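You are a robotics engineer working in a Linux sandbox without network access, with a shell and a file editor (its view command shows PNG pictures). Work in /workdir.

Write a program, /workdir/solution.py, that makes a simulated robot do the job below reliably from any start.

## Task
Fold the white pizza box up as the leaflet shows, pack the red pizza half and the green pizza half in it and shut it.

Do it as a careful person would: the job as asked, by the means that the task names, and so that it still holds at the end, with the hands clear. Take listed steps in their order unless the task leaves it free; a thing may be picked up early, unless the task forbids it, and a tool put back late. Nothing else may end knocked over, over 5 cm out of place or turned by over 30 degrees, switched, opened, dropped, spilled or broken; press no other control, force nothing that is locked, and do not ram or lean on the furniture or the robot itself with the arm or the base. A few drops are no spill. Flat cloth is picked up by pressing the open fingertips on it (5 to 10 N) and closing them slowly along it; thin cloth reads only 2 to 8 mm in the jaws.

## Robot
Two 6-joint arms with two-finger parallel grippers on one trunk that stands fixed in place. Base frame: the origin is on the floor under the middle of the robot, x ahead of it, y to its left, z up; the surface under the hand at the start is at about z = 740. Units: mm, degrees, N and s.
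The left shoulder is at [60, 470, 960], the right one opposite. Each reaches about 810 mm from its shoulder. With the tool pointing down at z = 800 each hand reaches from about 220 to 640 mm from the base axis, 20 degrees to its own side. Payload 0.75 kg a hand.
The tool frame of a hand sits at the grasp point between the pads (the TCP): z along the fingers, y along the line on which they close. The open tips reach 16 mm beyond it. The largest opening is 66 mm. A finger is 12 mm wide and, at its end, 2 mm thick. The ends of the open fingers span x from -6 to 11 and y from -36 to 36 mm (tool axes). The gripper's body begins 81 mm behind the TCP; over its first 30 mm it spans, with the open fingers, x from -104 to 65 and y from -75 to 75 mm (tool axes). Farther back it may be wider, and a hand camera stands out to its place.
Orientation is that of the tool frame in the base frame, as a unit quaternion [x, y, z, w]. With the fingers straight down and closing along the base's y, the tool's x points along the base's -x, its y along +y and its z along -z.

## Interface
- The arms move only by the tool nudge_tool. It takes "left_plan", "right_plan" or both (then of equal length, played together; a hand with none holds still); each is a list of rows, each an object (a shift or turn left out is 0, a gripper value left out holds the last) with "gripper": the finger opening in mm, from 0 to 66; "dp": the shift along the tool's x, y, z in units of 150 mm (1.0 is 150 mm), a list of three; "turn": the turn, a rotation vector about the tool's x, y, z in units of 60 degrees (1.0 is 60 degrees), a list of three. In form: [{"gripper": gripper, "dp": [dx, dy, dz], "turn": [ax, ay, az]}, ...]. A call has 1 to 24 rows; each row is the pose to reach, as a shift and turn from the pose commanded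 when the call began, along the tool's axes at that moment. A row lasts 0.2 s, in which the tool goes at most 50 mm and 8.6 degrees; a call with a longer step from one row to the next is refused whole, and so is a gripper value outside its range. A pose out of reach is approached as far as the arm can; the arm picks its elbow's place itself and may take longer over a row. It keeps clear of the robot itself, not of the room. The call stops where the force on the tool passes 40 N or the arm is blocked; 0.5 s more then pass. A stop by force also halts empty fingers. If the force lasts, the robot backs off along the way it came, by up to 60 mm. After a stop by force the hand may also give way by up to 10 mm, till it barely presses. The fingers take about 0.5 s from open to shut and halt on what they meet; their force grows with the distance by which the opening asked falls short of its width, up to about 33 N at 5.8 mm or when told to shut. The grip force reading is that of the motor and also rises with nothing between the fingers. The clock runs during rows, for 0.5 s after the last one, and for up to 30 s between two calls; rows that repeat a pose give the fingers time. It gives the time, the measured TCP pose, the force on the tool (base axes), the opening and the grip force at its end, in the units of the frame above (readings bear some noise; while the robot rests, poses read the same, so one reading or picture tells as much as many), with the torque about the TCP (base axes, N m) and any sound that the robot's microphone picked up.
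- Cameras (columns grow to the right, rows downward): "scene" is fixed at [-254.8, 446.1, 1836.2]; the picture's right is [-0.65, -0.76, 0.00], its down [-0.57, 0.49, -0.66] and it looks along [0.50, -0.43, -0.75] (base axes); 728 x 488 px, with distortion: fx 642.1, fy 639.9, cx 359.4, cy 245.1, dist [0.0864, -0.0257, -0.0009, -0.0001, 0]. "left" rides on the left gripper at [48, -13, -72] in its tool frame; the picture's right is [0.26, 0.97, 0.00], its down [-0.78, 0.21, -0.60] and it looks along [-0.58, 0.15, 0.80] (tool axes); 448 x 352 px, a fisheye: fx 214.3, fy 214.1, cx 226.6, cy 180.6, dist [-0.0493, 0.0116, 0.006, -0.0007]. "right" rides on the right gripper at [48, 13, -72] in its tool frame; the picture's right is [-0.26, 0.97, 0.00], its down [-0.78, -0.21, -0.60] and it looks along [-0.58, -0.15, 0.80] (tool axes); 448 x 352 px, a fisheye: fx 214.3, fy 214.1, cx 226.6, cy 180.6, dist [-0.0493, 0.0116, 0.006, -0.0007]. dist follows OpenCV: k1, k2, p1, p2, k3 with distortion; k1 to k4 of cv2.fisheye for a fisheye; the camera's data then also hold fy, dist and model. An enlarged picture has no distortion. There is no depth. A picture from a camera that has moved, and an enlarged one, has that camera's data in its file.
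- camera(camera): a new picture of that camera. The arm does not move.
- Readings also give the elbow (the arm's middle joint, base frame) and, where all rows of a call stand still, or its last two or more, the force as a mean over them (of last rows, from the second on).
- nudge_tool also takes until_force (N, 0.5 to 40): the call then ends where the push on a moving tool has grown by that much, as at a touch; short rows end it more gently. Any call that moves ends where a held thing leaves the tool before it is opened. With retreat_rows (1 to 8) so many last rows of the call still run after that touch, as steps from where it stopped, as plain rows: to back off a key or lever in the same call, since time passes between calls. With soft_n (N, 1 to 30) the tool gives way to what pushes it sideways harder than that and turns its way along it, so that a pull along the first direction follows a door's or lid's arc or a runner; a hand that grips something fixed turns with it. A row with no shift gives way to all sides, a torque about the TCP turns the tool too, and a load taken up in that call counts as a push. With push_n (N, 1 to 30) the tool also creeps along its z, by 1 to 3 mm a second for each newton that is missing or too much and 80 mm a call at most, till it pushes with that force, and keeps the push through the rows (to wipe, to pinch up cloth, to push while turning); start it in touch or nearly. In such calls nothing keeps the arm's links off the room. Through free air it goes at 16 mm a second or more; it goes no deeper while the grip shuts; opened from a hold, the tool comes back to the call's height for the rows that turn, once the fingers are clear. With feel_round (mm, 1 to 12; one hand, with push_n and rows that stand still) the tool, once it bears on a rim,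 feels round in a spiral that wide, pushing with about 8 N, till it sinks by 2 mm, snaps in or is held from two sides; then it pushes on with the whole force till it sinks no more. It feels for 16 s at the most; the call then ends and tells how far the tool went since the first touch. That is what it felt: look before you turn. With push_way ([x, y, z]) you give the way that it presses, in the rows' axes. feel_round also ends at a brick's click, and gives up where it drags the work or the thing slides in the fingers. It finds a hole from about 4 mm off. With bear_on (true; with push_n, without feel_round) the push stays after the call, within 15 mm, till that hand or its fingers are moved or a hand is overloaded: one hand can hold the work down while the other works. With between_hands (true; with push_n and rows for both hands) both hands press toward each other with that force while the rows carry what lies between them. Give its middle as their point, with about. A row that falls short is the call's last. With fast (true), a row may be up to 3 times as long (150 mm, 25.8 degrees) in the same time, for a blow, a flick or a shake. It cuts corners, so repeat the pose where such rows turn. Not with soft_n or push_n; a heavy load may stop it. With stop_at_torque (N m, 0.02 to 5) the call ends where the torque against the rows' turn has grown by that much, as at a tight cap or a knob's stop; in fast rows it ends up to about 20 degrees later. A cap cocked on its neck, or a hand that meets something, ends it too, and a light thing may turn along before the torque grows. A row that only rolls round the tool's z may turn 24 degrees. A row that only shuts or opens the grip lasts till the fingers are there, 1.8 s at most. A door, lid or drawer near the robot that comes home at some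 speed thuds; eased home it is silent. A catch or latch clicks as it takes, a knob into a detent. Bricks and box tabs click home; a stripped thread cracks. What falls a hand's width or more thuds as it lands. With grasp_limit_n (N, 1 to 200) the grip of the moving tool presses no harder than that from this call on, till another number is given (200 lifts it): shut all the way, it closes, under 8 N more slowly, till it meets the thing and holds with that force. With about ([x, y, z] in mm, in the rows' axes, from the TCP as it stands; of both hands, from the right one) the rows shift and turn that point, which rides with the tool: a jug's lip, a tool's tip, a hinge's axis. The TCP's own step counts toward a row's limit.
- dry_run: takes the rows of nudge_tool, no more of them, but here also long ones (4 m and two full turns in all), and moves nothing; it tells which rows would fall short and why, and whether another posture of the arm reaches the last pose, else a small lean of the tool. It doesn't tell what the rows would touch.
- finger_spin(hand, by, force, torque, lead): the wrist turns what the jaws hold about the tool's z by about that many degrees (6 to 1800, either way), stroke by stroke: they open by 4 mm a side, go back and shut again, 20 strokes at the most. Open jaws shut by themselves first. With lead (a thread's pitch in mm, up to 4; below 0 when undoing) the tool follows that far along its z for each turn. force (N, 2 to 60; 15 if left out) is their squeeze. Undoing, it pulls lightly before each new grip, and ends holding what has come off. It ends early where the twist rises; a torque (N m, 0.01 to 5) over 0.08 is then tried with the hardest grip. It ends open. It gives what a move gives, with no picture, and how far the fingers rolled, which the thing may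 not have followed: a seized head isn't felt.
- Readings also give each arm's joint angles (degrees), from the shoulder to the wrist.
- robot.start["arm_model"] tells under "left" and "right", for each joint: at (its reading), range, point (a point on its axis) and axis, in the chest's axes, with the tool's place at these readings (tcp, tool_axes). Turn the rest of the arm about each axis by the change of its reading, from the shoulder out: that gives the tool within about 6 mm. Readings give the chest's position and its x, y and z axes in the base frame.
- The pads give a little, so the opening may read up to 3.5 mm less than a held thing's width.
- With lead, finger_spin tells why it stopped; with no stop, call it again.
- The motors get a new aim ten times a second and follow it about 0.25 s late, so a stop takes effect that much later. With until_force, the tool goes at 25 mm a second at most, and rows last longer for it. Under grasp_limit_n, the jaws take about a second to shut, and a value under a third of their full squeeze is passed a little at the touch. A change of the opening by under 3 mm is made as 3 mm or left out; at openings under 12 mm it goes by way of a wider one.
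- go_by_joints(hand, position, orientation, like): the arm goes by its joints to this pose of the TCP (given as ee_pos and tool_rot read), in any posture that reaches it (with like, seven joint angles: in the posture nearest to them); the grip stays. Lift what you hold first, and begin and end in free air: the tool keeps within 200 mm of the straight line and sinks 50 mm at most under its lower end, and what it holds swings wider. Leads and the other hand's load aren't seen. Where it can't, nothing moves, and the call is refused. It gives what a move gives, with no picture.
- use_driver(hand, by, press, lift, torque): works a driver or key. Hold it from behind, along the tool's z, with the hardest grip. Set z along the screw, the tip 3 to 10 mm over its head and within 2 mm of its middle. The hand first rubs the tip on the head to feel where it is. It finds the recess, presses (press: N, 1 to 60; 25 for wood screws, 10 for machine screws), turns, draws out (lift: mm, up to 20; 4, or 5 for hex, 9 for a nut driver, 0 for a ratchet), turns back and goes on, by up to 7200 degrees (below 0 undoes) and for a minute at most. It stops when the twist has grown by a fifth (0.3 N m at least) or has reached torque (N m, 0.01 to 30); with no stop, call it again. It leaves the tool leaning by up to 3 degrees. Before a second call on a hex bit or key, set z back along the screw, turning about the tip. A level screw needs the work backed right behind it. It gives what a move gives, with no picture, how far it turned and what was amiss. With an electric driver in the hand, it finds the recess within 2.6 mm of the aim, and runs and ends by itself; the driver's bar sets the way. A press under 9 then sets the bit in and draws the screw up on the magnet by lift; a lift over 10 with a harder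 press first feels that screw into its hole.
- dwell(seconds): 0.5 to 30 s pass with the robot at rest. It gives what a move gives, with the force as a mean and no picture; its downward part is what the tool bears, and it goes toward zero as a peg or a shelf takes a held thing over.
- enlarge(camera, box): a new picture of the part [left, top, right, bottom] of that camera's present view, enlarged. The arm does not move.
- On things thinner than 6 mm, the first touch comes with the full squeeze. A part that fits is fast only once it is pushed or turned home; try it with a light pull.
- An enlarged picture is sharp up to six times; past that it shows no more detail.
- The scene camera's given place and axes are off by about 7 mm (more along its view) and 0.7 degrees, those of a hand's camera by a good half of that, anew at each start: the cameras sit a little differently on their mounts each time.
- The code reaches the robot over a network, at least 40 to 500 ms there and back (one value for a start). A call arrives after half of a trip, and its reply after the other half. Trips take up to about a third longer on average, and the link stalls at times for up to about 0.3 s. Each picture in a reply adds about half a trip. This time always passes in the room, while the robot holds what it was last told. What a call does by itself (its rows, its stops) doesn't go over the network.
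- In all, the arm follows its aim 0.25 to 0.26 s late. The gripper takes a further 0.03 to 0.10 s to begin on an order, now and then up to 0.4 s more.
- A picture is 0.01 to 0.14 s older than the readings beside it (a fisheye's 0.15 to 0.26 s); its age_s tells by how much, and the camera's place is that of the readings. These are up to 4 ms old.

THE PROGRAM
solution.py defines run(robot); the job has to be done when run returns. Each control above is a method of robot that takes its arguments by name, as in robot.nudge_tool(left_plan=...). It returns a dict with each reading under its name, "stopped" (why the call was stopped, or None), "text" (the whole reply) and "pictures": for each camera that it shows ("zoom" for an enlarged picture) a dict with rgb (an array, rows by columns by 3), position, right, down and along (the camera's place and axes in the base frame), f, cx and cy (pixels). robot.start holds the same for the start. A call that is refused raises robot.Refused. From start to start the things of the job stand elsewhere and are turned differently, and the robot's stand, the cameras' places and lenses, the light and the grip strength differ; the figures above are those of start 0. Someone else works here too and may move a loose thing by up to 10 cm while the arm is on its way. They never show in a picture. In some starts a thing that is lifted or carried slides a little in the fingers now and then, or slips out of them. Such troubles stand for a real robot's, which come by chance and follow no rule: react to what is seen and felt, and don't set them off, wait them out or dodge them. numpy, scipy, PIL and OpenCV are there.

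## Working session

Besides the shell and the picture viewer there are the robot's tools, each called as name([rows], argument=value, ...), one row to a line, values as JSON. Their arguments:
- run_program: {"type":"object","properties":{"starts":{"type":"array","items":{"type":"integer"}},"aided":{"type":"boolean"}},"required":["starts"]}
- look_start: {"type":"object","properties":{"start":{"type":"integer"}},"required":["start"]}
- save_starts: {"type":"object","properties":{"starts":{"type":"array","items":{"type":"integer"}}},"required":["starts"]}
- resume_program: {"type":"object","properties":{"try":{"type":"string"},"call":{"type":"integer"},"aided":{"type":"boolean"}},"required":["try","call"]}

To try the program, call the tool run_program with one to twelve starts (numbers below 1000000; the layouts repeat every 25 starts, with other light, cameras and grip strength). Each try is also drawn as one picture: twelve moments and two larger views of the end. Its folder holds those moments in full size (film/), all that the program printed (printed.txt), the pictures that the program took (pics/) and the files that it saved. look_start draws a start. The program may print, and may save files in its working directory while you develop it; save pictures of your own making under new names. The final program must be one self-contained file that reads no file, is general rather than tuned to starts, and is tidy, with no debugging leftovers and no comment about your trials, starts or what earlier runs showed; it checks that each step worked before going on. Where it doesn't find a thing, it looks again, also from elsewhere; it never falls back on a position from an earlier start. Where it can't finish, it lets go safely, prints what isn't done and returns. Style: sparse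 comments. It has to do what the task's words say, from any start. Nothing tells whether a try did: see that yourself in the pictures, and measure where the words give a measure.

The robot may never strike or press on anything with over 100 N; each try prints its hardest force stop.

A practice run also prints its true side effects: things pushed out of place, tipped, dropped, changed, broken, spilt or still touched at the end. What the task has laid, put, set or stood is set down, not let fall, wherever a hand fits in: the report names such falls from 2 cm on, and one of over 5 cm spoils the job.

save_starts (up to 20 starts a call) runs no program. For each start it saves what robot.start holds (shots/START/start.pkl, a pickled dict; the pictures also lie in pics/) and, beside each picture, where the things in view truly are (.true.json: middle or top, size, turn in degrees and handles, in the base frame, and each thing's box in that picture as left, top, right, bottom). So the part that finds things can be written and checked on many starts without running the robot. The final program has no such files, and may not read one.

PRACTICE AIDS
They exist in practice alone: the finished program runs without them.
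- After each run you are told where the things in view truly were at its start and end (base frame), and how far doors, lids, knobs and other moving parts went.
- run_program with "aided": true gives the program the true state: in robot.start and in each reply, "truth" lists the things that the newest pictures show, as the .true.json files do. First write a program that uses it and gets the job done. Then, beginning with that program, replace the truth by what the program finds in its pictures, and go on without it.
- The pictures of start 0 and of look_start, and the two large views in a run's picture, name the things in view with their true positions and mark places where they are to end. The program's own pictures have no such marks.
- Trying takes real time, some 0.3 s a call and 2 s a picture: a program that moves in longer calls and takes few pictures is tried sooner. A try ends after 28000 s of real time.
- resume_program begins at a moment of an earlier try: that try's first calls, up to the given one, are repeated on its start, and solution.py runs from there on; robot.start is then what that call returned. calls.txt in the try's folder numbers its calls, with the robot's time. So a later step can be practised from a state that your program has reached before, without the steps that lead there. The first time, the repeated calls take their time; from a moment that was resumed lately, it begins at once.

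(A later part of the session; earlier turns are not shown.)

run_program(starts=[600,614,618,619,620,621,623,603], aided=true)

```text
start 600: the program ran to its end; ended at 1243 s after 658 calls; force stops 0; side effects: none; picture: runs/093_start600/film.png
truly, at the start (base frame, mm): white pizza box middle [352.0, 75.0, 741.0], turned 160.0 degrees; red pizza half middle [593.0, -29.0, 756.0], turned 91.0 degrees; white pizza box inside top [351.0, 73.0, 743.0], turned 160.0 degrees; green pizza half middle [594.0, -119.0, 756.0], turned -89.0 degrees; white pizza box inner wall middle [402.0, 209.0, 741.0], turned to 0.0 degrees (shut 90.0, open 0.0); white pizza box wall top middle [393.0, 185.0, 741.0], turned to -0.0 degrees (shut 90.0, open 0.0); white pizza box front wall middle [384.0, 161.0, 741.0], turned to -0.0 degrees (shut 90.0, open 0.0); white pizza box left front ear middle [478.0, 128.0, 741.0], turned to -0.0 degrees (shut 90.0, open 0.0); white pizza box right front ear middle [292.0, 198.0, 741.0], turned to -0.0 degrees (shut 90.0, open 0.0); white pizza box left lid wing middle [372.0, -126.0, 741.0], turned to 0.0 degrees (shut 90.0, open 0.0); white pizza box lid middle [290.0, -92.0, 741.0], turned to -0.0 degrees (shut 90.0, open 0.0); white pizza box left back ear middle [413.0, -45.0, 741.0], turned to 0.0 degrees (shut 90.0, open 0.0); white pizza box back wall middle [320.0, -11.0, 741.0], turned to -0.0 degrees (shut 90.0, open 0.0); white pizza box lid flap middle [261.0, -169.0, 741.0], turned to 0.0 degrees (shut 90.0, open 0.0); white pizza box left side middle [445.0, 40.0, 741.0], turned to -0.0 degrees (shut 90.0, open 0.0); white pizza box right lid wing middle [205.0, -64.0, 741.0], turned to 0.0 degrees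 (shut 90.0, open 0.0)
truly, at the end (base frame, mm): white pizza box inside top [331.0, 16.0, 743.0], turned 180.0 degrees; white pizza box wall top middle [331.0, 83.0, 787.0], turned to 87.8 degrees (shut 90.0, open 0.0); white pizza box lid flap middle [331.0, 75.0, 769.0], turned to 87.3 degrees (shut 90.0, open 0.0); white pizza box lid middle [331.0, 10.0, 787.0], turned to 92.2 degrees (shut 90.0, open 0.0); white pizza box front wall middle [331.0, 87.0, 764.0], turned to 89.3 degrees (shut 90.0, open 0.0); white pizza box inner wall middle [331.0, 80.0, 765.0], turned to 91.3 degrees (shut 90.0, open 0.0); white pizza box right front ear middle [283.0, 84.0, 764.0], turned to 89.6 degrees (shut 90.0, open 0.0); white pizza box right lid wing middle [259.0, 14.0, 770.0], turned to 89.2 degrees (shut 90.0, open 0.0); white pizza box back wall middle [331.0, -53.0, 764.0], turned to 87.4 degrees (shut 90.0, open 0.0); white pizza box left side middle [407.0, 17.0, 764.0], turned to 91.4 degrees (shut 90.0, open 0.0); white pizza box right side middle [254.0, 18.0, 764.0], turned to 89.1 degrees (shut 90.0, open 0.0); toy serving board middle [586.0, -61.0, 744.0], turned -89.0 degrees; parasol canopy middle [398.0, -435.0, 760.0], turned -90.0 degrees; parasol pole middle [543.0, -460.0, 806.0], turned -90.0 degrees; peg strip middle [543.0, -460.0, 748.0], turned 90.0 degrees
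truly, parts that move: white pizza box inner wall turns from 90 (shut) to 0 (open) degrees: 0 at the start, 0 to 109.3 on the way, 91.3 at the end; white pizza box wall top turns from 90 (shut) to 0 (open) degrees: -0 at the start, -0 to 97.7 on the way, 87.8 at the end; white pizza box front wall turns from 90 (shut) to 0 (open) degrees: -0 at the start, -0 to 90.1 on the way, 89.3 at the end; white pizza box left front ear turns from 90 (shut) to 0 (open) degrees: -0 at the start, -73.5 to 156.3 on the way, 89.6 at the end; white pizza box right front ear turns from 90 (shut) to 0 (open) degrees: -0 at the start, -68.6 to 157.5 on the way, 89.6 at the end; white pizza box left lid wing turns from 90 (shut) to 0 (open) degrees: 0 at the start, 0 to 154.3 on the way, 91 at the end; white pizza box lid turns from 90 (shut) to 0 (open) degrees: -0 at the start, -0.2 to 92.2 on the way, 92.2 at the end; white pizza box left back ear turns from 90 (shut) to 0 (open) degrees: 0 at the start, -73.5 to 154.6 on the way, 89.5 at the end
first [ -3. -14.  -0.] gauge [ 1. -6. -1.] box 352 69 -21 near 373 edge 200 board 532 (534)
5 place  ; 7 place  ; 10 sideL =93 fearL=-40 bearL=-40 ; 13 sideR =94 fearR=-38 bearR=-39 ; 16 bearR sideR=88 =93 ; 19 fearR =92 ; 22 bearL sideL=84 =92 ; 25 fearL =92 ; 29 front =90 top=90 inner=90 c2  !top:80>90 inner:98>90; 31 top =90 c2 ; 33 place  ; 36 wingL =91 ; 39 wingL =91 ; 42 wingR =90 ; 44 place  ; 47 flap =53 ; 50 back =39 lid=7 wingR=100  !back:43>39 wingR:90>100; 52 place   !wingR:90>101; 54 red  [231. -45. 117.]  !wingR:90>100; 57 red wingR=90 [  6.  -6. 179.] ; 59 aside  [  37.   -3. -179.] ; 62 green  [  36.   -2. -179.] [-38.  -1.   1.] ; lag 0.2 65 lid back=86 =95 flap=84 ; The box is folded, packed and shut.

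start 614: the program ran to its end; ended at 1211 s after 716 calls; force stops 0; side effects: none; picture: runs/093_start614/film.png
truly, at the start (base frame, mm): white pizza box middle [354.0, 6.0, 741.0], turned 165.0 degrees; red pizza half middle [565.0, 114.0, 756.0], turned 90.0 degrees; white pizza box inside top [354.0, 4.0, 743.0], turned 165.0 degrees; green pizza half middle [565.0, 24.0, 756.0], turned -90.0 degrees; white pizza box lid middle [307.0, -166.0, 741.0], turned to -0.0 degrees (shut 90.0, open 0.0); white pizza box back wall middle [330.0, -83.0, 741.0], turned to -0.0 degrees (shut 90.0, open 0.0); white pizza box left lid wing middle [392.0, -192.0, 741.0], turned to 0.0 degrees (shut 90.0, open 0.0); white pizza box left back ear middle [426.0, -108.0, 741.0], turned to 0.0 degrees (shut 90.0, open 0.0); white pizza box right lid wing middle [221.0, -146.0, 741.0], turned to 0.0 degrees (shut 90.0, open 0.0); white pizza box right back ear middle [235.0, -56.0, 741.0], turned to 0.0 degrees (shut 90.0, open 0.0); white pizza box lid flap middle [286.0, -245.0, 741.0], turned to 0.0 degrees (shut 90.0, open 0.0); white pizza box left side middle [450.0, -21.0, 741.0], turned to -0.0 degrees (shut 90.0, open 0.0); white pizza box right side middle [258.0, 32.0, 741.0], turned to -0.0 degrees (shut 90.0, open 0.0); white pizza box front wall middle [378.0, 94.0, 741.0], turned to -0.0 degrees (shut 90.0, open 0.0); parasol canopy middle [348.0, -385.0, 760.0], turned -90.0 degrees; white pizza box left front ear middle [474.0, 70.0, 741.0], turned to -0.0 degrees (shut 90.0, open 0.0)
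truly, at the end (base frame, mm): white pizza box middle [326.0, 9.0, 741.0], turned -180.0 degrees; white pizza box inside top [326.0, 8.0, 743.0], turned -180.0 degrees; white pizza box wall top middle [326.0, 76.0, 787.0], turned to 89.9 degrees (shut 90.0, open 0.0); white pizza box lid flap middle [326.0, 67.0, 772.0], turned to 87.8 degrees (shut 90.0, open 0.0); white pizza box lid middle [326.0, 2.0, 788.0], turned to 91.5 degrees (shut 90.0, open 0.0); white pizza box front wall middle [326.0, 79.0, 764.0], turned to 89.3 degrees (shut 90.0, open 0.0); white pizza box inner wall middle [326.0, 72.0, 764.0], turned to 89.2 degrees (shut 90.0, open 0.0); white pizza box right lid wing middle [255.0, 5.0, 771.0], turned to 93.5 degrees (shut 90.0, open 0.0); white pizza box back wall middle [327.0, -61.0, 764.0], turned to 87.1 degrees (shut 90.0, open 0.0); white pizza box left side middle [402.0, 10.0, 764.0], turned to 91.6 degrees (shut 90.0, open 0.0); white pizza box right side middle [249.0, 9.0, 764.0], turned to 89.3 degrees (shut 90.0, open 0.0); parasol canopy middle [348.0, -385.0, 760.0], turned -90.0 degrees; toy serving board middle [561.0, 50.0, 744.0], turned -89.0 degrees; parasol pole middle [493.0, -410.0, 806.0], turned -90.0 degrees; peg strip middle [493.0, -410.0, 748.0], turned 90.0 degrees; pizza box leaflet middle [745.0, 75.0, 873.0], turned -90.0 degrees
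truly, parts that move: white pizza box lid turns from 90 (shut) to 0 (open) degrees: -0 at the start, -0.1 to 91.5 on the way, 91.5 at the end; white pizza box back wall turns from 90 (shut) to 0 (open) degrees: -0 at the start, -0.7 to 90.6 on the way, 87.1 at the end; white pizza box left lid wing turns from 90 (shut) to 0 (open) degrees: 0 at the start, 0 to 172 on the way, 100.5 at the end; white pizza box left back ear turns from 90 (shut) to 0 (open) degrees: 0 at the start, -72.9 to 153.2 on the way, 89.4 at the end; white pizza box right lid wing turns from 90 (shut) to 0 (open) degrees: 0 at the start, 0 to 158.4 on the way, 93.5 at the end; white pizza box right back ear turns from 90 (shut) to 0 (open) degrees: 0 at the start, -68.2 to 158 on the way, 89.3 at the end; white pizza box lid flap turns from 90 (shut) to 0 (open) degrees: 0 at the start, 0 to 105.2 on the way, 87.8 at the end; white pizza box left side turns from 90 (shut) to 0 (open) degrees: -0 at the start, -0 to 159 on the way, 91.6 at the end
first [-7. 10. -0.] gauge [ 5. -1. -0.] box 357 5 -15 near 370 edge 164 board 508 (511)
5 place  ; 7 place  ; 10 sideL =93 fearL=-40 bearL=-40 ; 12 place  ; 15 sideR =94 fearR=-37 bearR=-38 ; 18 bearR sideR=84 =94 ; 21 fearR =92 ; 23 place  ; 26 bearL =91 ; 29 fearL =91 ; 33 front =90 top=90 inner=90 c2  !top:81>90 inner:98>90; 35 top =90 c2 ; 37 place  ; 40 wingL =101 [ 6. -3. -2.] ; 43 wingR =86 ; 46 wingR =94 ; 49 flap =54 ; 52 back =41 lid=6 wingR=102  !wingR:94>102; 54 place   !wingR:94>101; 57 red  [ 6. -2. -1.]  !wingR:94>102; 59 aside  [35. -2. -0.] ; 61 green  [35. -2. -0.] [ 206.   14. -116.] ; green: stopped in row 6 (left hand): the held thing left the tool; the commanded pose is now the measured one
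63 green  [35. -2.  0.] [ 202.   14. -124.] ; 66 green  [35. -2. -1.] [-35.  -4. 179.] ; lag 1.6 69 lid back=86 =94 flap=84 wingL=90 wingR=90  !wingL:100>90; The box is folded, packed and shut.

start 618: the program ran to its end; ended at 1084 s after 674 calls; force stops 0; side effects: none; picture: runs/093_start618/film.png
truly, at the start (base frame, mm): white pizza box middle [388.0, -102.0, 741.0], turned 180.0 degrees; red pizza half middle [586.0, 114.0, 756.0], turned 88.0 degrees; white pizza box inside top [388.0, -104.0, 743.0], turned 180.0 degrees; green pizza half middle [582.0, 24.0, 756.0], turned -92.0 degrees; white pizza box back wall middle [387.0, -194.0, 741.0], turned to -0.0 degrees (shut 90.0, open 0.0); white pizza box lid middle [387.0, -280.0, 741.0], turned to -0.0 degrees (shut 90.0, open 0.0); white pizza box right back ear middle [288.0, -193.0, 741.0], turned to 0.0 degrees (shut 90.0, open 0.0); white pizza box right lid wing middle [298.0, -282.0, 741.0], turned to 0.0 degrees (shut 90.0, open 0.0); white pizza box left back ear middle [486.0, -194.0, 741.0], turned to 0.0 degrees (shut 90.0, open 0.0); white pizza box right side middle [289.0, -101.0, 741.0], turned to -0.0 degrees (shut 90.0, open 0.0); white pizza box left lid wing middle [476.0, -284.0, 741.0], turned to 0.0 degrees (shut 90.0, open 0.0); white pizza box lid flap middle [386.0, -362.0, 741.0], turned to 0.0 degrees (shut 90.0, open 0.0); white pizza box left side middle [487.0, -103.0, 741.0], turned to -0.0 degrees (shut 90.0, open 0.0); white pizza box front wall middle [389.0, -10.0, 741.0], turned to -0.0 degrees (shut 90.0, open 0.0); white pizza box right front ear middle [290.0, -7.0, 741.0], turned to -0.0 degrees (shut 90.0, open 0.0); white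 pizza box wall top middle [389.0, 16.0, 741.0], turned to -0.0 degrees (shut 90.0, open 0.0)
truly, at the end (base frame, mm): white pizza box middle [331.0, 13.0, 741.0], turned -180.0 degrees; white pizza box inside top [331.0, 11.0, 743.0], turned -180.0 degrees; white pizza box wall top middle [331.0, 79.0, 787.0], turned to 89.2 degrees (shut 90.0, open 0.0); white pizza box lid flap middle [331.0, 70.0, 774.0], turned to 88.6 degrees (shut 90.0, open 0.0); white pizza box lid middle [331.0, 5.0, 789.0], turned to 90.4 degrees (shut 90.0, open 0.0); white pizza box front wall middle [330.0, 82.0, 764.0], turned to 89.3 degrees (shut 90.0, open 0.0); white pizza box right lid wing middle [261.0, 8.0, 773.0], turned to 95.2 degrees (shut 90.0, open 0.0); white pizza box back wall middle [332.0, -58.0, 764.0], turned to 87.0 degrees (shut 90.0, open 0.0); white pizza box left side middle [407.0, 13.0, 764.0], turned to 91.6 degrees (shut 90.0, open 0.0); white pizza box right side middle [254.0, 12.0, 764.0], turned to 89.1 degrees (shut 90.0, open 0.0); toy serving board middle [583.0, 53.0, 744.0], turned -92.0 degrees; parasol canopy middle [398.0, -535.0, 760.0], turned -90.0 degrees
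truly, parts that move: white pizza box back wall turns from 90 (shut) to 0 (open) degrees: -0 at the start, -0.7 to 90.6 on the way, 87 at the end; white pizza box lid turns from 90 (shut) to 0 (open) degrees: -0 at the start, -0.1 to 90.4 on the way, 90.4 at the end; white pizza box right back ear turns from 90 (shut) to 0 (open) degrees: 0 at the start, -69.2 to 156.9 on the way, 89.3 at the end; white pizza box right lid wing turns from 90 (shut) to 0 (open) degrees: 0 at the start, 0 to 161.2 on the way, 95.2 at the end; white pizza box left back ear turns from 90 (shut) to 0 (open) degrees: 0 at the start, -74.5 to 152.3 on the way, 89.4 at the end; white pizza box right side turns from 90 (shut) to 0 (open) degrees: -0 at the start, -0 to 157.8 on the way, 89.1 at the end; white pizza box left lid wing turns from 90 (shut) to 0 (open) degrees: 0 at the start, 0 to 159.1 on the way, 94.3 at the end; white pizza box lid flap turns from 90 (shut) to 0 (open) degrees: 0 at the start, 0 to 111.7 on the way, 88.6 at the end
first [-8. -2.  1.] gauge [-2. -2. -1.] box 385 -105 -1 near 367 edge 196 board 516 (521)
5 place  [  5. -17.   0.] ; 7 place  ; 10 sideL =93 fearL=-40 bearL=-41 ; 13 sideR =94 fearR=-38 bearR=-39 ; 16 bearR sideR=88 =94 ; 19 fearR =91 ; 22 bearL sideL=82 =90 ; 25 fearL =91 ; 29 front =90 top=90 inner=90 c2  !top:81>90 inner:98>90; 31 top =90 c2 ; 33 place   ![-4.3  0.5  0.3]; 36 wingL =90 [ 6. -4. -2.]  ![-3.4  0.6  1. ]; 39 wingL =94 ; 42 wingR =87 ; 45 wingR =95 ; 48 flap =56 ; 51 back =42 ; 53 place  ; 56 red  [ 6. -0. -1.] ; 58 aside  [36.  0. -0.] ; 60 green  [36.  0. -0.] [ 217.   10. -119.]  !wingR:96>103; 63 green  [36.  1. -0.] [ -35.   -5. -180.] ; lag -0.0 66 lid back=86 =93 flap=84 wingR=90 ; The box is folded, packed and shut.

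start 619: the program ran to its end; ended at 30 s after 25 calls; force stops 0; side effects: none; picture: runs/093_start619/film.png
truly, at the start (base frame, mm): white pizza box middle [299.0, 118.0, 741.0], turned -170.0 degrees; red pizza half middle [545.0, 37.0, 756.0], turned 78.0 degrees; white pizza box inside top [299.0, 117.0, 743.0], turned -170.0 degrees; green pizza half middle [526.0, -51.0, 756.0], turned -102.0 degrees; white pizza box left front ear middle [380.0, 228.0, 741.0], turned to -0.0 degrees (shut 90.0, open 0.0); white pizza box left side middle [396.0, 136.0, 741.0], turned to -0.0 degrees (shut 90.0, open 0.0); white pizza box front wall middle [283.0, 209.0, 741.0], turned to -0.0 degrees (shut 90.0, open 0.0); white pizza box wall top middle [278.0, 234.0, 741.0], turned to -0.0 degrees (shut 90.0, open 0.0); white pizza box inner wall middle [274.0, 259.0, 741.0], turned to -0.0 degrees (shut 90.0, open 0.0); white pizza box left back ear middle [412.0, 46.0, 741.0], turned to 0.0 degrees (shut 90.0, open 0.0); white pizza box back wall middle [315.0, 28.0, 741.0], turned to -0.0 degrees (shut 90.0, open 0.0); white pizza box right lid wing middle [243.0, -75.0, 741.0], turned to 0.0 degrees (shut 90.0, open 0.0); white pizza box right front ear middle [185.0, 194.0, 741.0], turned to -0.0 degrees (shut 90.0, open 0.0); white pizza box lid middle [330.0, -57.0, 741.0], turned to -0.0 degrees (shut 90.0, open 0.0); white pizza box right side middle [201.0, 101.0, 741.0], turned to -0.0 degrees (shut 90.0, open 0.0); white pizza box lid flap middle [344.0, -138.0, 741.0], turned to 0.0 degrees (shut 90.0, open 0.0)
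truly, at the end (base frame, mm): white pizza box middle [299.0, 118.0, 741.0], turned -170.0 degrees; red pizza half middle [545.0, 37.0, 756.0], turned 78.0 degrees; white pizza box inside top [299.0, 117.0, 743.0], turned -170.0 degrees; green pizza half middle [526.0, -51.0, 756.0], turned -102.0 degrees; white pizza box lid flap middle [344.0, -138.0, 741.0], turned to 0.0 degrees (shut 90.0, open 0.0); white pizza box back wall middle [315.0, 28.0, 741.0], turned to -0.0 degrees (shut 90.0, open 0.0); white pizza box lid middle [330.0, -57.0, 741.0], turned to -0.0 degrees (shut 90.0, open 0.0); white pizza box left side middle [396.0, 136.0, 741.0], turned to -0.0 degrees (shut 90.0, open 0.0); white pizza box left back ear middle [412.0, 46.0, 741.0], turned to 0.0 degrees (shut 90.0, open 0.0); white pizza box right lid wing middle [243.0, -75.0, 741.0], turned to 0.0 degrees (shut 90.0, open 0.0); white pizza box front wall middle [283.0, 209.0, 741.0], turned to -0.0 degrees (shut 90.0, open 0.0); white pizza box left lid wing middle [418.0, -44.0, 741.0], turned to 0.0 degrees (shut 90.0, open 0.0); white pizza box right side middle [201.0, 101.0, 741.0], turned to -0.0 degrees (shut 90.0, open 0.0); white pizza box right back ear middle [217.0, 11.0, 741.0], turned to 0.0 degrees (shut 90.0, open 0.0); white pizza box left front ear middle [380.0, 228.0, 741.0], turned to -0.0 degrees (shut 90.0, open 0.0); white pizza box wall top middle [278.0, 234.0, 741.0], turned to -0.0 degrees (shut 90.0, open 0.0)
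truly, parts that move: white pizza box left front ear turns from 90 (shut) to 0 (open) degrees: -0 at the start, -0 to -0 on the way, -0 at the end; white pizza box left side turns from 90 (shut) to 0 (open) degrees: -0 at the start, -0 to -0 on the way, -0 at the end; white pizza box front wall turns from 90 (shut) to 0 (open) degrees: -0 at the start, -0 to -0 on the way, -0 at the end; white pizza box wall top turns from 90 (shut) to 0 (open) degrees: -0 at the start, -0 to -0 on the way, -0 at the end; white pizza box inner wall turns from 90 (shut) to 0 (open) degrees: -0 at the start, -0 to -0 on the way, -0 at the end; white pizza box left back ear turns from 90 (shut) to 0 (open) degrees: 0 at the start, 0 to 0 on the way, 0 at the end; white pizza box back wall turns from 90 (shut) to 0 (open) degrees: -0 at the start, -0 to -0 on the way, -0 at the end; white pizza box right lid wing turns from 90 (shut) to 0 (open) degrees: 0 at the start, 0 to 0 on the way, 0 at the end
Giving up: no flat box was found.
Not done: folding the box, clicking the tabs home, packing the red half, packing the green half, shutting the box.

start 620: the program ran to its end; ended at 1372 s after 709 calls; force stops 0; side effects: none; picture: runs/093_start620/film.png
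truly, at the start (base frame, mm): white pizza box middle [368.0, 154.0, 741.0], turned 151.0 degrees; red pizza half middle [546.0, 43.0, 756.0], turned 89.0 degrees; white pizza box inside top [367.0, 152.0, 743.0], turned 151.0 degrees; green pizza half middle [543.0, -47.0, 756.0], turned -91.0 degrees; white pizza box front wall middle [412.0, 234.0, 741.0], turned to -0.0 degrees (shut 90.0, open 0.0); white pizza box wall top middle [424.0, 257.0, 741.0], turned to -0.0 degrees (shut 90.0, open 0.0); white pizza box right side middle [281.0, 201.0, 741.0], turned to 0.0 degrees (shut 90.0, open 0.0); white pizza box right front ear middle [326.0, 284.0, 741.0], turned to -0.0 degrees (shut 90.0, open 0.0); white pizza box inner wall middle [437.0, 279.0, 741.0], turned to -0.0 degrees (shut 90.0, open 0.0); white pizza box left side middle [455.0, 106.0, 741.0], turned to -0.0 degrees (shut 90.0, open 0.0); white pizza box back wall middle [323.0, 73.0, 741.0], turned to -0.0 degrees (shut 90.0, open 0.0); white pizza box left front ear middle [500.0, 189.0, 741.0], turned to -0.0 degrees (shut 90.0, open 0.0); white pizza box right back ear middle [237.0, 121.0, 741.0], turned to 0.0 degrees (shut 90.0, open 0.0); white pizza box left back ear middle [410.0, 26.0, 741.0], turned to 0.0 degrees (shut 90.0, open 0.0); parasol pole middle [493.0, -460.0, 806.0], turned -90.0 degrees; white pizza box lid middle [282.0, -3.0, 741.0], turned to -0.0 degrees (shut 90.0, open 0.0)
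truly, at the end (base frame, mm): white pizza box middle [329.0, 9.0, 741.0], turned 179.0 degrees; white pizza box inside top [329.0, 7.0, 743.0], turned 179.0 degrees; white pizza box wall top middle [330.0, 75.0, 787.0], turned to 88.8 degrees (shut 90.0, open 0.0); white pizza box lid flap middle [330.0, 67.0, 771.0], turned to 87.7 degrees (shut 90.0, open 0.0); white pizza box lid middle [329.0, 2.0, 788.0], turned to 91.6 degrees (shut 90.0, open 0.0); white pizza box front wall middle [330.0, 78.0, 764.0], turned to 89.3 degrees (shut 90.0, open 0.0); white pizza box inner wall middle [330.0, 71.0, 764.0], turned to 90.3 degrees (shut 90.0, open 0.0); white pizza box back wall middle [328.0, -61.0, 764.0], turned to 87.1 degrees (shut 90.0, open 0.0); white pizza box right lid wing middle [258.0, 6.0, 771.0], turned to 91.7 degrees (shut 90.0, open 0.0); white pizza box left side middle [405.0, 8.0, 764.0], turned to 91.5 degrees (shut 90.0, open 0.0); white pizza box right side middle [252.0, 10.0, 764.0], turned to 89.1 degrees (shut 90.0, open 0.0); white pizza box right back ear middle [277.0, -56.0, 764.0], turned to 89.3 degrees (shut 90.0, open 0.0); toy serving board middle [545.0, -10.0, 744.0], turned -91.0 degrees; parasol canopy middle [348.0, -435.0, 760.0], turned -90.0 degrees; parasol pole middle [493.0, -460.0, 806.0], turned -90.0 degrees; peg strip middle [493.0, -460.0, 748.0], turned 90.0 degrees
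truly, parts that move: white pizza box front wall turns from 90 (shut) to 0 (open) degrees: -0 at the start, -0 to 89.9 on the way, 89.3 at the end; white pizza box wall top turns from 90 (shut) to 0 (open) degrees: -0 at the start, -0 to 98.3 on the way, 88.8 at the end; white pizza box right side turns from 90 (shut) to 0 (open) degrees: 0 at the start, 0 to 156.7 on the way, 89.1 at the end; white pizza box right front ear turns from 90 (shut) to 0 (open) degrees: -0 at the start, -65.8 to 159.9 on the way, 89.6 at the end; white pizza box inner wall turns from 90 (shut) to 0 (open) degrees: -0 at the start, -0 to 109 on the way, 90.3 at the end; white pizza box left side turns from 90 (shut) to 0 (open) degrees: -0 at the start, -0 to 159.1 on the way, 91.5 at the end; white pizza box back wall turns from 90 (shut) to 0 (open) degrees: -0 at the start, -0.5 to 90.6 on the way, 87.1 at the end; white pizza box left front ear turns from 90 (shut) to 0 (open) degrees: -0 at the start, -73.4 to 154 on the way, 89.6 at the end
first [ 6. -0.  1.] gauge [ 0. -1.  1.] box 368 153 -28 near 371 edge 176 board 484 (487)
5 place  [ 3. 14. -6.] ; 7 place  ; 10 sideL =77 ; 12 place  ; 15 sideR =93 fearR=-35 bearR=-37 ; 18 bearR sideR=86 =94 ; 21 fearR =93 ; 23 place  ; 26 sideL =94 fearL=-41 bearL=-40 ; 29 bearL sideL=88 =92 ; 32 fearL =90 ; 36 front =90 top=90 inner=90 c2  !top:81>90 inner:98>90; 38 top =90 c2 ; 40 place  ; 43 wingL =88 ; 46 wingL =94 ; 48 place  ; 51 wingR =91 ; 54 wingR =92 ; 57 flap =53 ; 60 back =42 ; 62 place  ; 65 red  [ 6. -2. -1.] ; 67 aside  [36. -3. -0.] ; 70 green  [36. -3. -0.] [-39.   0.   0.] ; lag 0.1 73 lid back=86 =94 flap=84 wingR=90 ; The box is folded, packed and shut.

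start 621: the program ran to its end; ended at 1060 s after 628 calls; force stops 0; side effects: none; picture: runs/093_start621/film.png
truly, at the start (base frame, mm): white pizza box middle [352.0, -20.0, 741.0], turned -176.0 degrees; red pizza half middle [608.0, 154.0, 756.0], turned 92.0 degrees; white pizza box inside top [353.0, -22.0, 743.0], turned -176.0 degrees; green pizza half middle [611.0, 64.0, 756.0], turned -88.0 degrees; white pizza box back wall middle [358.0, -111.0, 741.0], turned to -0.0 degrees (shut 90.0, open 0.0); white pizza box right back ear middle [259.0, -117.0, 741.0], turned to 0.0 degrees (shut 90.0, open 0.0); white pizza box lid middle [364.0, -198.0, 741.0], turned to -0.0 degrees (shut 90.0, open 0.0); white pizza box right lid wing middle [275.0, -206.0, 741.0], turned to 0.0 degrees (shut 90.0, open 0.0); white pizza box right side middle [253.0, -26.0, 741.0], turned to -0.0 degrees (shut 90.0, open 0.0); white pizza box left back ear middle [457.0, -105.0, 741.0], turned to 0.0 degrees (shut 90.0, open 0.0); white pizza box left lid wing middle [453.0, -195.0, 741.0], turned to 0.0 degrees (shut 90.0, open 0.0); white pizza box left side middle [451.0, -14.0, 741.0], turned to -0.0 degrees (shut 90.0, open 0.0); white pizza box lid flap middle [369.0, -279.0, 741.0], turned to 0.0 degrees (shut 90.0, open 0.0); white pizza box front wall middle [347.0, 72.0, 741.0], turned to -0.0 degrees (shut 90.0, open 0.0); white pizza box right front ear middle [248.0, 68.0, 741.0], turned to -0.0 degrees (shut 90.0, open 0.0); white pizza box wall top middle [345.0, 98.0, 741.0], turned to -0.0 degrees (shut 90.0, open 0.0)
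truly, at the end (base frame, mm): white pizza box middle [337.0, 9.0, 741.0], turned 180.0 degrees; white pizza box inside top [337.0, 7.0, 743.0], turned 180.0 degrees; white pizza box wall top middle [337.0, 75.0, 787.0], turned to 89.2 degrees (shut 90.0, open 0.0); white pizza box lid flap middle [337.0, 66.0, 776.0], turned to 89.0 degrees (shut 90.0, open 0.0); white pizza box lid middle [337.0, 1.0, 790.0], turned to 89.8 degrees (shut 90.0, open 0.0); white pizza box front wall middle [337.0, 78.0, 764.0], turned to 89.3 degrees (shut 90.0, open 0.0); white pizza box inner wall middle [337.0, 71.0, 764.0], turned to 89.9 degrees (shut 90.0, open 0.0); white pizza box right lid wing middle [266.0, 5.0, 774.0], turned to 95.1 degrees (shut 90.0, open 0.0); white pizza box back wall middle [337.0, -62.0, 764.0], turned to 86.9 degrees (shut 90.0, open 0.0); white pizza box left side middle [413.0, 9.0, 764.0], turned to 91.6 degrees (shut 90.0, open 0.0); white pizza box right side middle [260.0, 9.0, 764.0], turned to 89.2 degrees (shut 90.0, open 0.0); parasol canopy middle [398.0, -435.0, 760.0], turned -90.0 degrees; toy serving board middle [609.0, 101.0, 744.0], turned -87.0 degrees; parasol pole middle [543.0, -460.0, 806.0], turned -90.0 degrees; peg strip middle [543.0, -460.0, 748.0], turned 90.0 degrees
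truly, parts that move: white pizza box back wall turns from 90 (shut) to 0 (open) degrees: -0 at the start, -0.6 to 90.6 on the way, 86.9 at the end; white pizza box right back ear turns from 90 (shut) to 0 (open) degrees: 0 at the start, -66.4 to 155.3 on the way, 89.3 at the end; white pizza box lid turns from 90 (shut) to 0 (open) degrees: -0 at the start, -0.2 to 89.8 on the way, 89.8 at the end; white pizza box right lid wing turns from 90 (shut) to 0 (open) degrees: 0 at the start, 0 to 160.7 on the way, 95.1 at the end; white pizza box right side turns from 90 (shut) to 0 (open) degrees: -0 at the start, -0 to 156.9 on the way, 89.2 at the end; white pizza box left back ear turns from 90 (shut) to 0 (open) degrees: 0 at the start, -74.2 to 151.9 on the way, 89.4 at the end; white pizza box left lid wing turns from 90 (shut) to 0 (open) degrees: 0 at the start, 0 to 156.3 on the way, 91.7 at the end; white pizza box left side turns from 90 (shut) to 0 (open) degrees: -0 at the start, -0 to 159.4 on the way, 91.6 at the end
first [-8. -8. -1.] gauge [-6.  3. -0.] box 345 -18 4 near 371 edge 192 board 536 (544)
5 place  ; 8 sideL =94 fearL=-41 bearL=-41 ; 11 sideR =93 fearR=-36 bearR=-37 ; 14 bearR =92 ; 17 fearR sideR=82 =93 ; 20 bearL sideL=83 =90 ; 23 fearL =91 ; 27 front =90 top=90 inner=90 c2  !top:81>90 inner:98>90; 29 place   ![-3.1  0.1  0.3] top:81>90 inner:98>90; 31 top =90 c2 ; 33 place  ; 36 wingL =92 ; 39 wingR =86 ; 41 place   ![-3.2  0.4  0.5]; 44 wingR =95 ; 47 flap =58 ; 50 back =41 lid=6 ; 52 place  ; 55 red  [ 7. -1. -0.] ; 57 aside  [35. -1. -0.] ; 60 green  [36. -1. -1.] [-35.  -9. 180.] ; lag 0.2 63 lid back=86 =92 flap=84 wingR=90 ; The box is folded, packed and shut.

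start 623: the program ran to its end; ended at 1388 s after 719 calls; force stops 0; side effects: none; picture: runs/093_start623/film.png
truly, at the start (base frame, mm): white pizza box middle [346.0, -88.0, 741.0], turned -173.0 degrees; red pizza half middle [593.0, 67.0, 756.0], turned 88.0 degrees; white pizza box inside top [346.0, -90.0, 743.0], turned -173.0 degrees; green pizza half middle [590.0, -23.0, 756.0], turned -92.0 degrees; white pizza box left lid wing middle [455.0, -257.0, 741.0], turned to 0.0 degrees (shut 90.0, open 0.0); white pizza box lid middle [366.0, -265.0, 741.0], turned to -0.0 degrees (shut 90.0, open 0.0); white pizza box lid flap middle [376.0, -346.0, 741.0], turned to 0.0 degrees (shut 90.0, open 0.0); white pizza box left back ear middle [455.0, -167.0, 741.0], turned to 0.0 degrees (shut 90.0, open 0.0); white pizza box back wall middle [356.0, -179.0, 741.0], turned to -0.0 degrees (shut 90.0, open 0.0); white pizza box right lid wing middle [278.0, -278.0, 741.0], turned to 0.0 degrees (shut 90.0, open 0.0); white pizza box right back ear middle [258.0, -190.0, 741.0], turned to 0.0 degrees (shut 90.0, open 0.0); white pizza box left side middle [444.0, -76.0, 741.0], turned to -0.0 degrees (shut 90.0, open 0.0); parasol canopy middle [398.0, -535.0, 760.0], turned -90.0 degrees; parasol pole middle [543.0, -560.0, 806.0], turned -90.0 degrees; white pizza box right side middle [247.0, -99.0, 741.0], turned to -0.0 degrees (shut 90.0, open 0.0); peg strip middle [543.0, -560.0, 748.0], turned 90.0 degrees
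truly, at the end (base frame, mm): white pizza box middle [340.0, 14.0, 741.0], turned -178.0 degrees; white pizza box inside top [340.0, 12.0, 743.0], turned -178.0 degrees; white pizza box wall top middle [338.0, 80.0, 787.0], turned to 88.8 degrees (shut 90.0, open 0.0); white pizza box lid flap middle [339.0, 72.0, 775.0], turned to 88.8 degrees (shut 90.0, open 0.0); white pizza box lid middle [341.0, 7.0, 790.0], turned to 90.1 degrees (shut 90.0, open 0.0); white pizza box front wall middle [338.0, 83.0, 764.0], turned to 89.3 degrees (shut 90.0, open 0.0); white pizza box right lid wing middle [269.0, 8.0, 773.0], turned to 91.4 degrees (shut 90.0, open 0.0); white pizza box back wall middle [343.0, -56.0, 764.0], turned to 86.9 degrees (shut 90.0, open 0.0); white pizza box right side middle [264.0, 12.0, 764.0], turned to 89.2 degrees (shut 90.0, open 0.0); white pizza box left side middle [416.0, 16.0, 764.0], turned to 91.5 degrees (shut 90.0, open 0.0); toy serving board middle [590.0, 25.0, 744.0], turned -92.0 degrees; parasol canopy middle [398.0, -535.0, 760.0], turned -90.0 degrees
truly, parts that move: white pizza box left lid wing turns from 90 (shut) to 0 (open) degrees: 0 at the start, 0 to 153.9 on the way, 91.6 at the end; white pizza box lid turns from 90 (shut) to 0 (open) degrees: -0 at the start, -0.7 to 90.1 on the way, 90.1 at the end; white pizza box lid flap turns from 90 (shut) to 0 (open) degrees: 0 at the start, 0 to 110.7 on the way, 88.8 at the end; white pizza box left back ear turns from 90 (shut) to 0 (open) degrees: 0 at the start, -73.5 to 152.5 on the way, 89.4 at the end; white pizza box back wall turns from 90 (shut) to 0 (open) degrees: -0 at the start, -0.6 to 90.6 on the way, 86.9 at the end; white pizza box right lid wing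 turns from 90 (shut) to 0 (open) degrees: 0 at the start, 0 to 153.8 on the way, 91.4 at the end; white pizza box right back ear turns from 90 (shut) to 0 (open) degrees: 0 at the start, -68.3 to 156.5 on the way, 89.3 at the end; white pizza box left side turns from 90 (shut) to 0 (open) degrees: -0 at the start, -0 to 159.1 on the way, 91.5 at the end
first [-10.   7.   0.] gauge [-9. -4. -2.] box 337 -92 5 near 368 edge 188 board 520 (522)
5 place  [ -2. -12.   2.] ; 8 sideL =94 fearL=-40 bearL=-40 ; 11 sideR =94 fearR=-38 bearR=-38 ; 14 bearR =94 ; 17 fearR =92 ; 20 bearL sideL=84 =91 ; 23 fearL =91 ; 25 place  ; 29 front =90 top=90 inner=90 sideL=90 c2  ![-3.6  1.6  0.6] top:80>90 inner:98>90; 31 top =90 c2  ![-3.7  1.4  0.6]; 33 place   ![-4.7  2.1  0.2]; 36 wingL =90  ![-4.2  2.8  0.7]; 39 wingL =91  ![-4.2  2.   0.7]; 42 wingR =88 ; 45 wingR =91 ; 48 flap =57  ![-3.7  2.   0.2]; 51 back =0 flap=39  ![-4.7 -0.2  0.4] flap:28>39; 54 flap =54  ![-4.7  1.4  1.1]; 57 back =43 s0.55  ![-4.   1.6  1. ] wingR:92>99; 59 place  s0.52  !wingR:92>100; 62 red  s0.53 [ 6. -3. -1.]  !wingR:92>101; 64 aside  s0.52 [34. -2. -0.]  !wingR:92>101; 66 green  s0.54 [34. -2.  0.] [215. -39. -66.]  !wingR:92>101; 69 green  s0.51 [34. -2.  0.] [-35.  -3.  -1.]  !wingR:92>100; lag 0.0 72 lid back=85 =94 flap=84 wingR=90  !lid:90>94; The box is folded, packed and shut.

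start 603: the program ran to its end; ended at 1303 s after 692 calls; force stops 0; side effects: none; picture: runs/093_start603/film.png
truly, at the start (base frame, mm): white pizza box middle [410.0, -54.0, 741.0], turned -148.0 degrees; red pizza half middle [601.0, 150.0, 756.0], turned 96.0 degrees; white pizza box inside top [411.0, -56.0, 743.0], turned -148.0 degrees; green pizza half middle [610.0, 60.0, 756.0], turned -84.0 degrees; white pizza box right side middle [326.0, -106.0, 741.0], turned to -0.0 degrees (shut 90.0, open 0.0); white pizza box right back ear middle [374.0, -184.0, 741.0], turned to 0.0 degrees (shut 90.0, open 0.0); white pizza box right front ear middle [277.0, -26.0, 741.0], turned to -0.0 degrees (shut 90.0, open 0.0); white pizza box back wall middle [459.0, -132.0, 741.0], turned to -0.0 degrees (shut 90.0, open 0.0); white pizza box right lid wing middle [430.0, -255.0, 741.0], turned to 0.0 degrees (shut 90.0, open 0.0); white pizza box front wall middle [362.0, 24.0, 741.0], turned to -0.0 degrees (shut 90.0, open 0.0); white pizza box wall top middle [349.0, 46.0, 741.0], turned to -0.0 degrees (shut 90.0, open 0.0); white pizza box lid middle [504.0, -206.0, 741.0], turned to -0.0 degrees (shut 90.0, open 0.0); white pizza box inner wall middle [335.0, 68.0, 741.0], turned to 0.0 degrees (shut 90.0, open 0.0); white pizza box left side middle [495.0, -2.0, 741.0], turned to -0.0 degrees (shut 90.0, open 0.0); white pizza box left back ear middle [542.0, -80.0, 741.0], turned to 0.0 degrees (shut 90.0, open 0.0); white pizza box left front ear middle [445.0, 78.0, 741.0], turned to -0.0 degrees (shut 90.0, open 0.0)
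truly, at the end (base frame, mm): white pizza box middle [330.0, 14.0, 741.0], turned -179.0 degrees; white pizza box inside top [330.0, 13.0, 743.0], turned -179.0 degrees; white pizza box wall top middle [329.0, 81.0, 787.0], turned to 88.5 degrees (shut 90.0, open 0.0); white pizza box lid flap middle [329.0, 72.0, 771.0], turned to 87.7 degrees (shut 90.0, open 0.0); white pizza box lid middle [330.0, 7.0, 788.0], turned to 91.6 degrees (shut 90.0, open 0.0); white pizza box front wall middle [329.0, 84.0, 764.0], turned to 89.4 degrees (shut 90.0, open 0.0); white pizza box inner wall middle [329.0, 77.0, 764.0], turned to 90.6 degrees (shut 90.0, open 0.0); white pizza box right lid wing middle [259.0, 10.0, 771.0], turned to 95.1 degrees (shut 90.0, open 0.0); white pizza box back wall middle [330.0, -56.0, 764.0], turned to 87.1 degrees (shut 90.0, open 0.0); white pizza box left side middle [406.0, 15.0, 764.0], turned to 91.5 degrees (shut 90.0, open 0.0); white pizza box right side middle [254.0, 14.0, 764.0], turned to 91.5 degrees (shut 90.0, open 0.0); parasol canopy middle [398.0, -435.0, 760.0], turned -90.0 degrees; toy serving board middle [604.0, 87.0, 744.0], turned -82.0 degrees; parasol pole middle [543.0, -460.0, 806.0], turned -90.0 degrees; peg strip middle [543.0, -460.0, 748.0], turned 90.0 degrees
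truly, parts that move: white pizza box right side turns from 90 (shut) to 0 (open) degrees: -0 at the start, -0 to 157.2 on the way, 91.5 at the end; white pizza box right back ear turns from 90 (shut) to 0 (open) degrees: 0 at the start, -67.2 to 156.4 on the way, 89.4 at the end; white pizza box right front ear turns from 90 (shut) to 0 (open) degrees: -0 at the start, -67.2 to 158.2 on the way, 89.6 at the end; white pizza box back wall turns from 90 (shut) to 0 (open) degrees: -0 at the start, -0.6 to 90.6 on the way, 87.1 at the end; white pizza box right lid wing turns from 90 (shut) to 0 (open) degrees: 0 at the start, 0 to 160.2 on the way, 95.1 at the end; white pizza box front wall turns from 90 (shut) to 0 (open) degrees: -0 at the start, -0 to 90.6 on the way, 89.4 at the end; white pizza box wall top turns from 90 (shut) to 0 (open) degrees: -0 at the start, -0 to 98.4 on the way, 88.5 at the end; white pizza box lid turns from 90 (shut) to 0 (open) degrees: -0 at the start, -0.1 to 91.6 on the way, 91.6 at the end
first [-10.   5.  -2.] gauge [ 1. -1. -1.] box 410 -56 31 near 367 edge 200 board 540 (542)
5 place  ; 7 place  ; 10 sideL =94 fearL=-40 bearL=-41 ; 12 place  ; 15 sideR =94 fearR=-36 bearR=-37 ; 18 bearR =94 ; 21 fearR =92 ; 24 bearL sideL=85 =91 ; 27 fearL =90 ; 31 front =90 top=90 inner=90 c2  !top:80>90 inner:98>90; 33 top =90 c2 ; 35 place   ![-3.4 -0.2  0.8]; 38 wingL =87  ![-3.   0.2  0.5]; wingL: the box has moved
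41 wingL =87 ; 44 wingL =95 ; 47 wingR =88 ; 49 place  ; 52 wingR =95 ; 55 flap =53 ; 58 back =42 lid=6 ; 60 place  ; 63 red  [ 7. -5. -1.]  !wingR:96>103; 65 aside  [36. -4. -0.]  !wingR:96>103; 67 green  [36. -4.  0.] [ 248.   45. -112.]  !wingR:96>103; 70 green  [35. -5.  0.] [ -34.   -8. -178.] ; lag -0.9 73 lid back=86 =94 flap=84 wingR=90 ; The box is folded, packed and shut.
```

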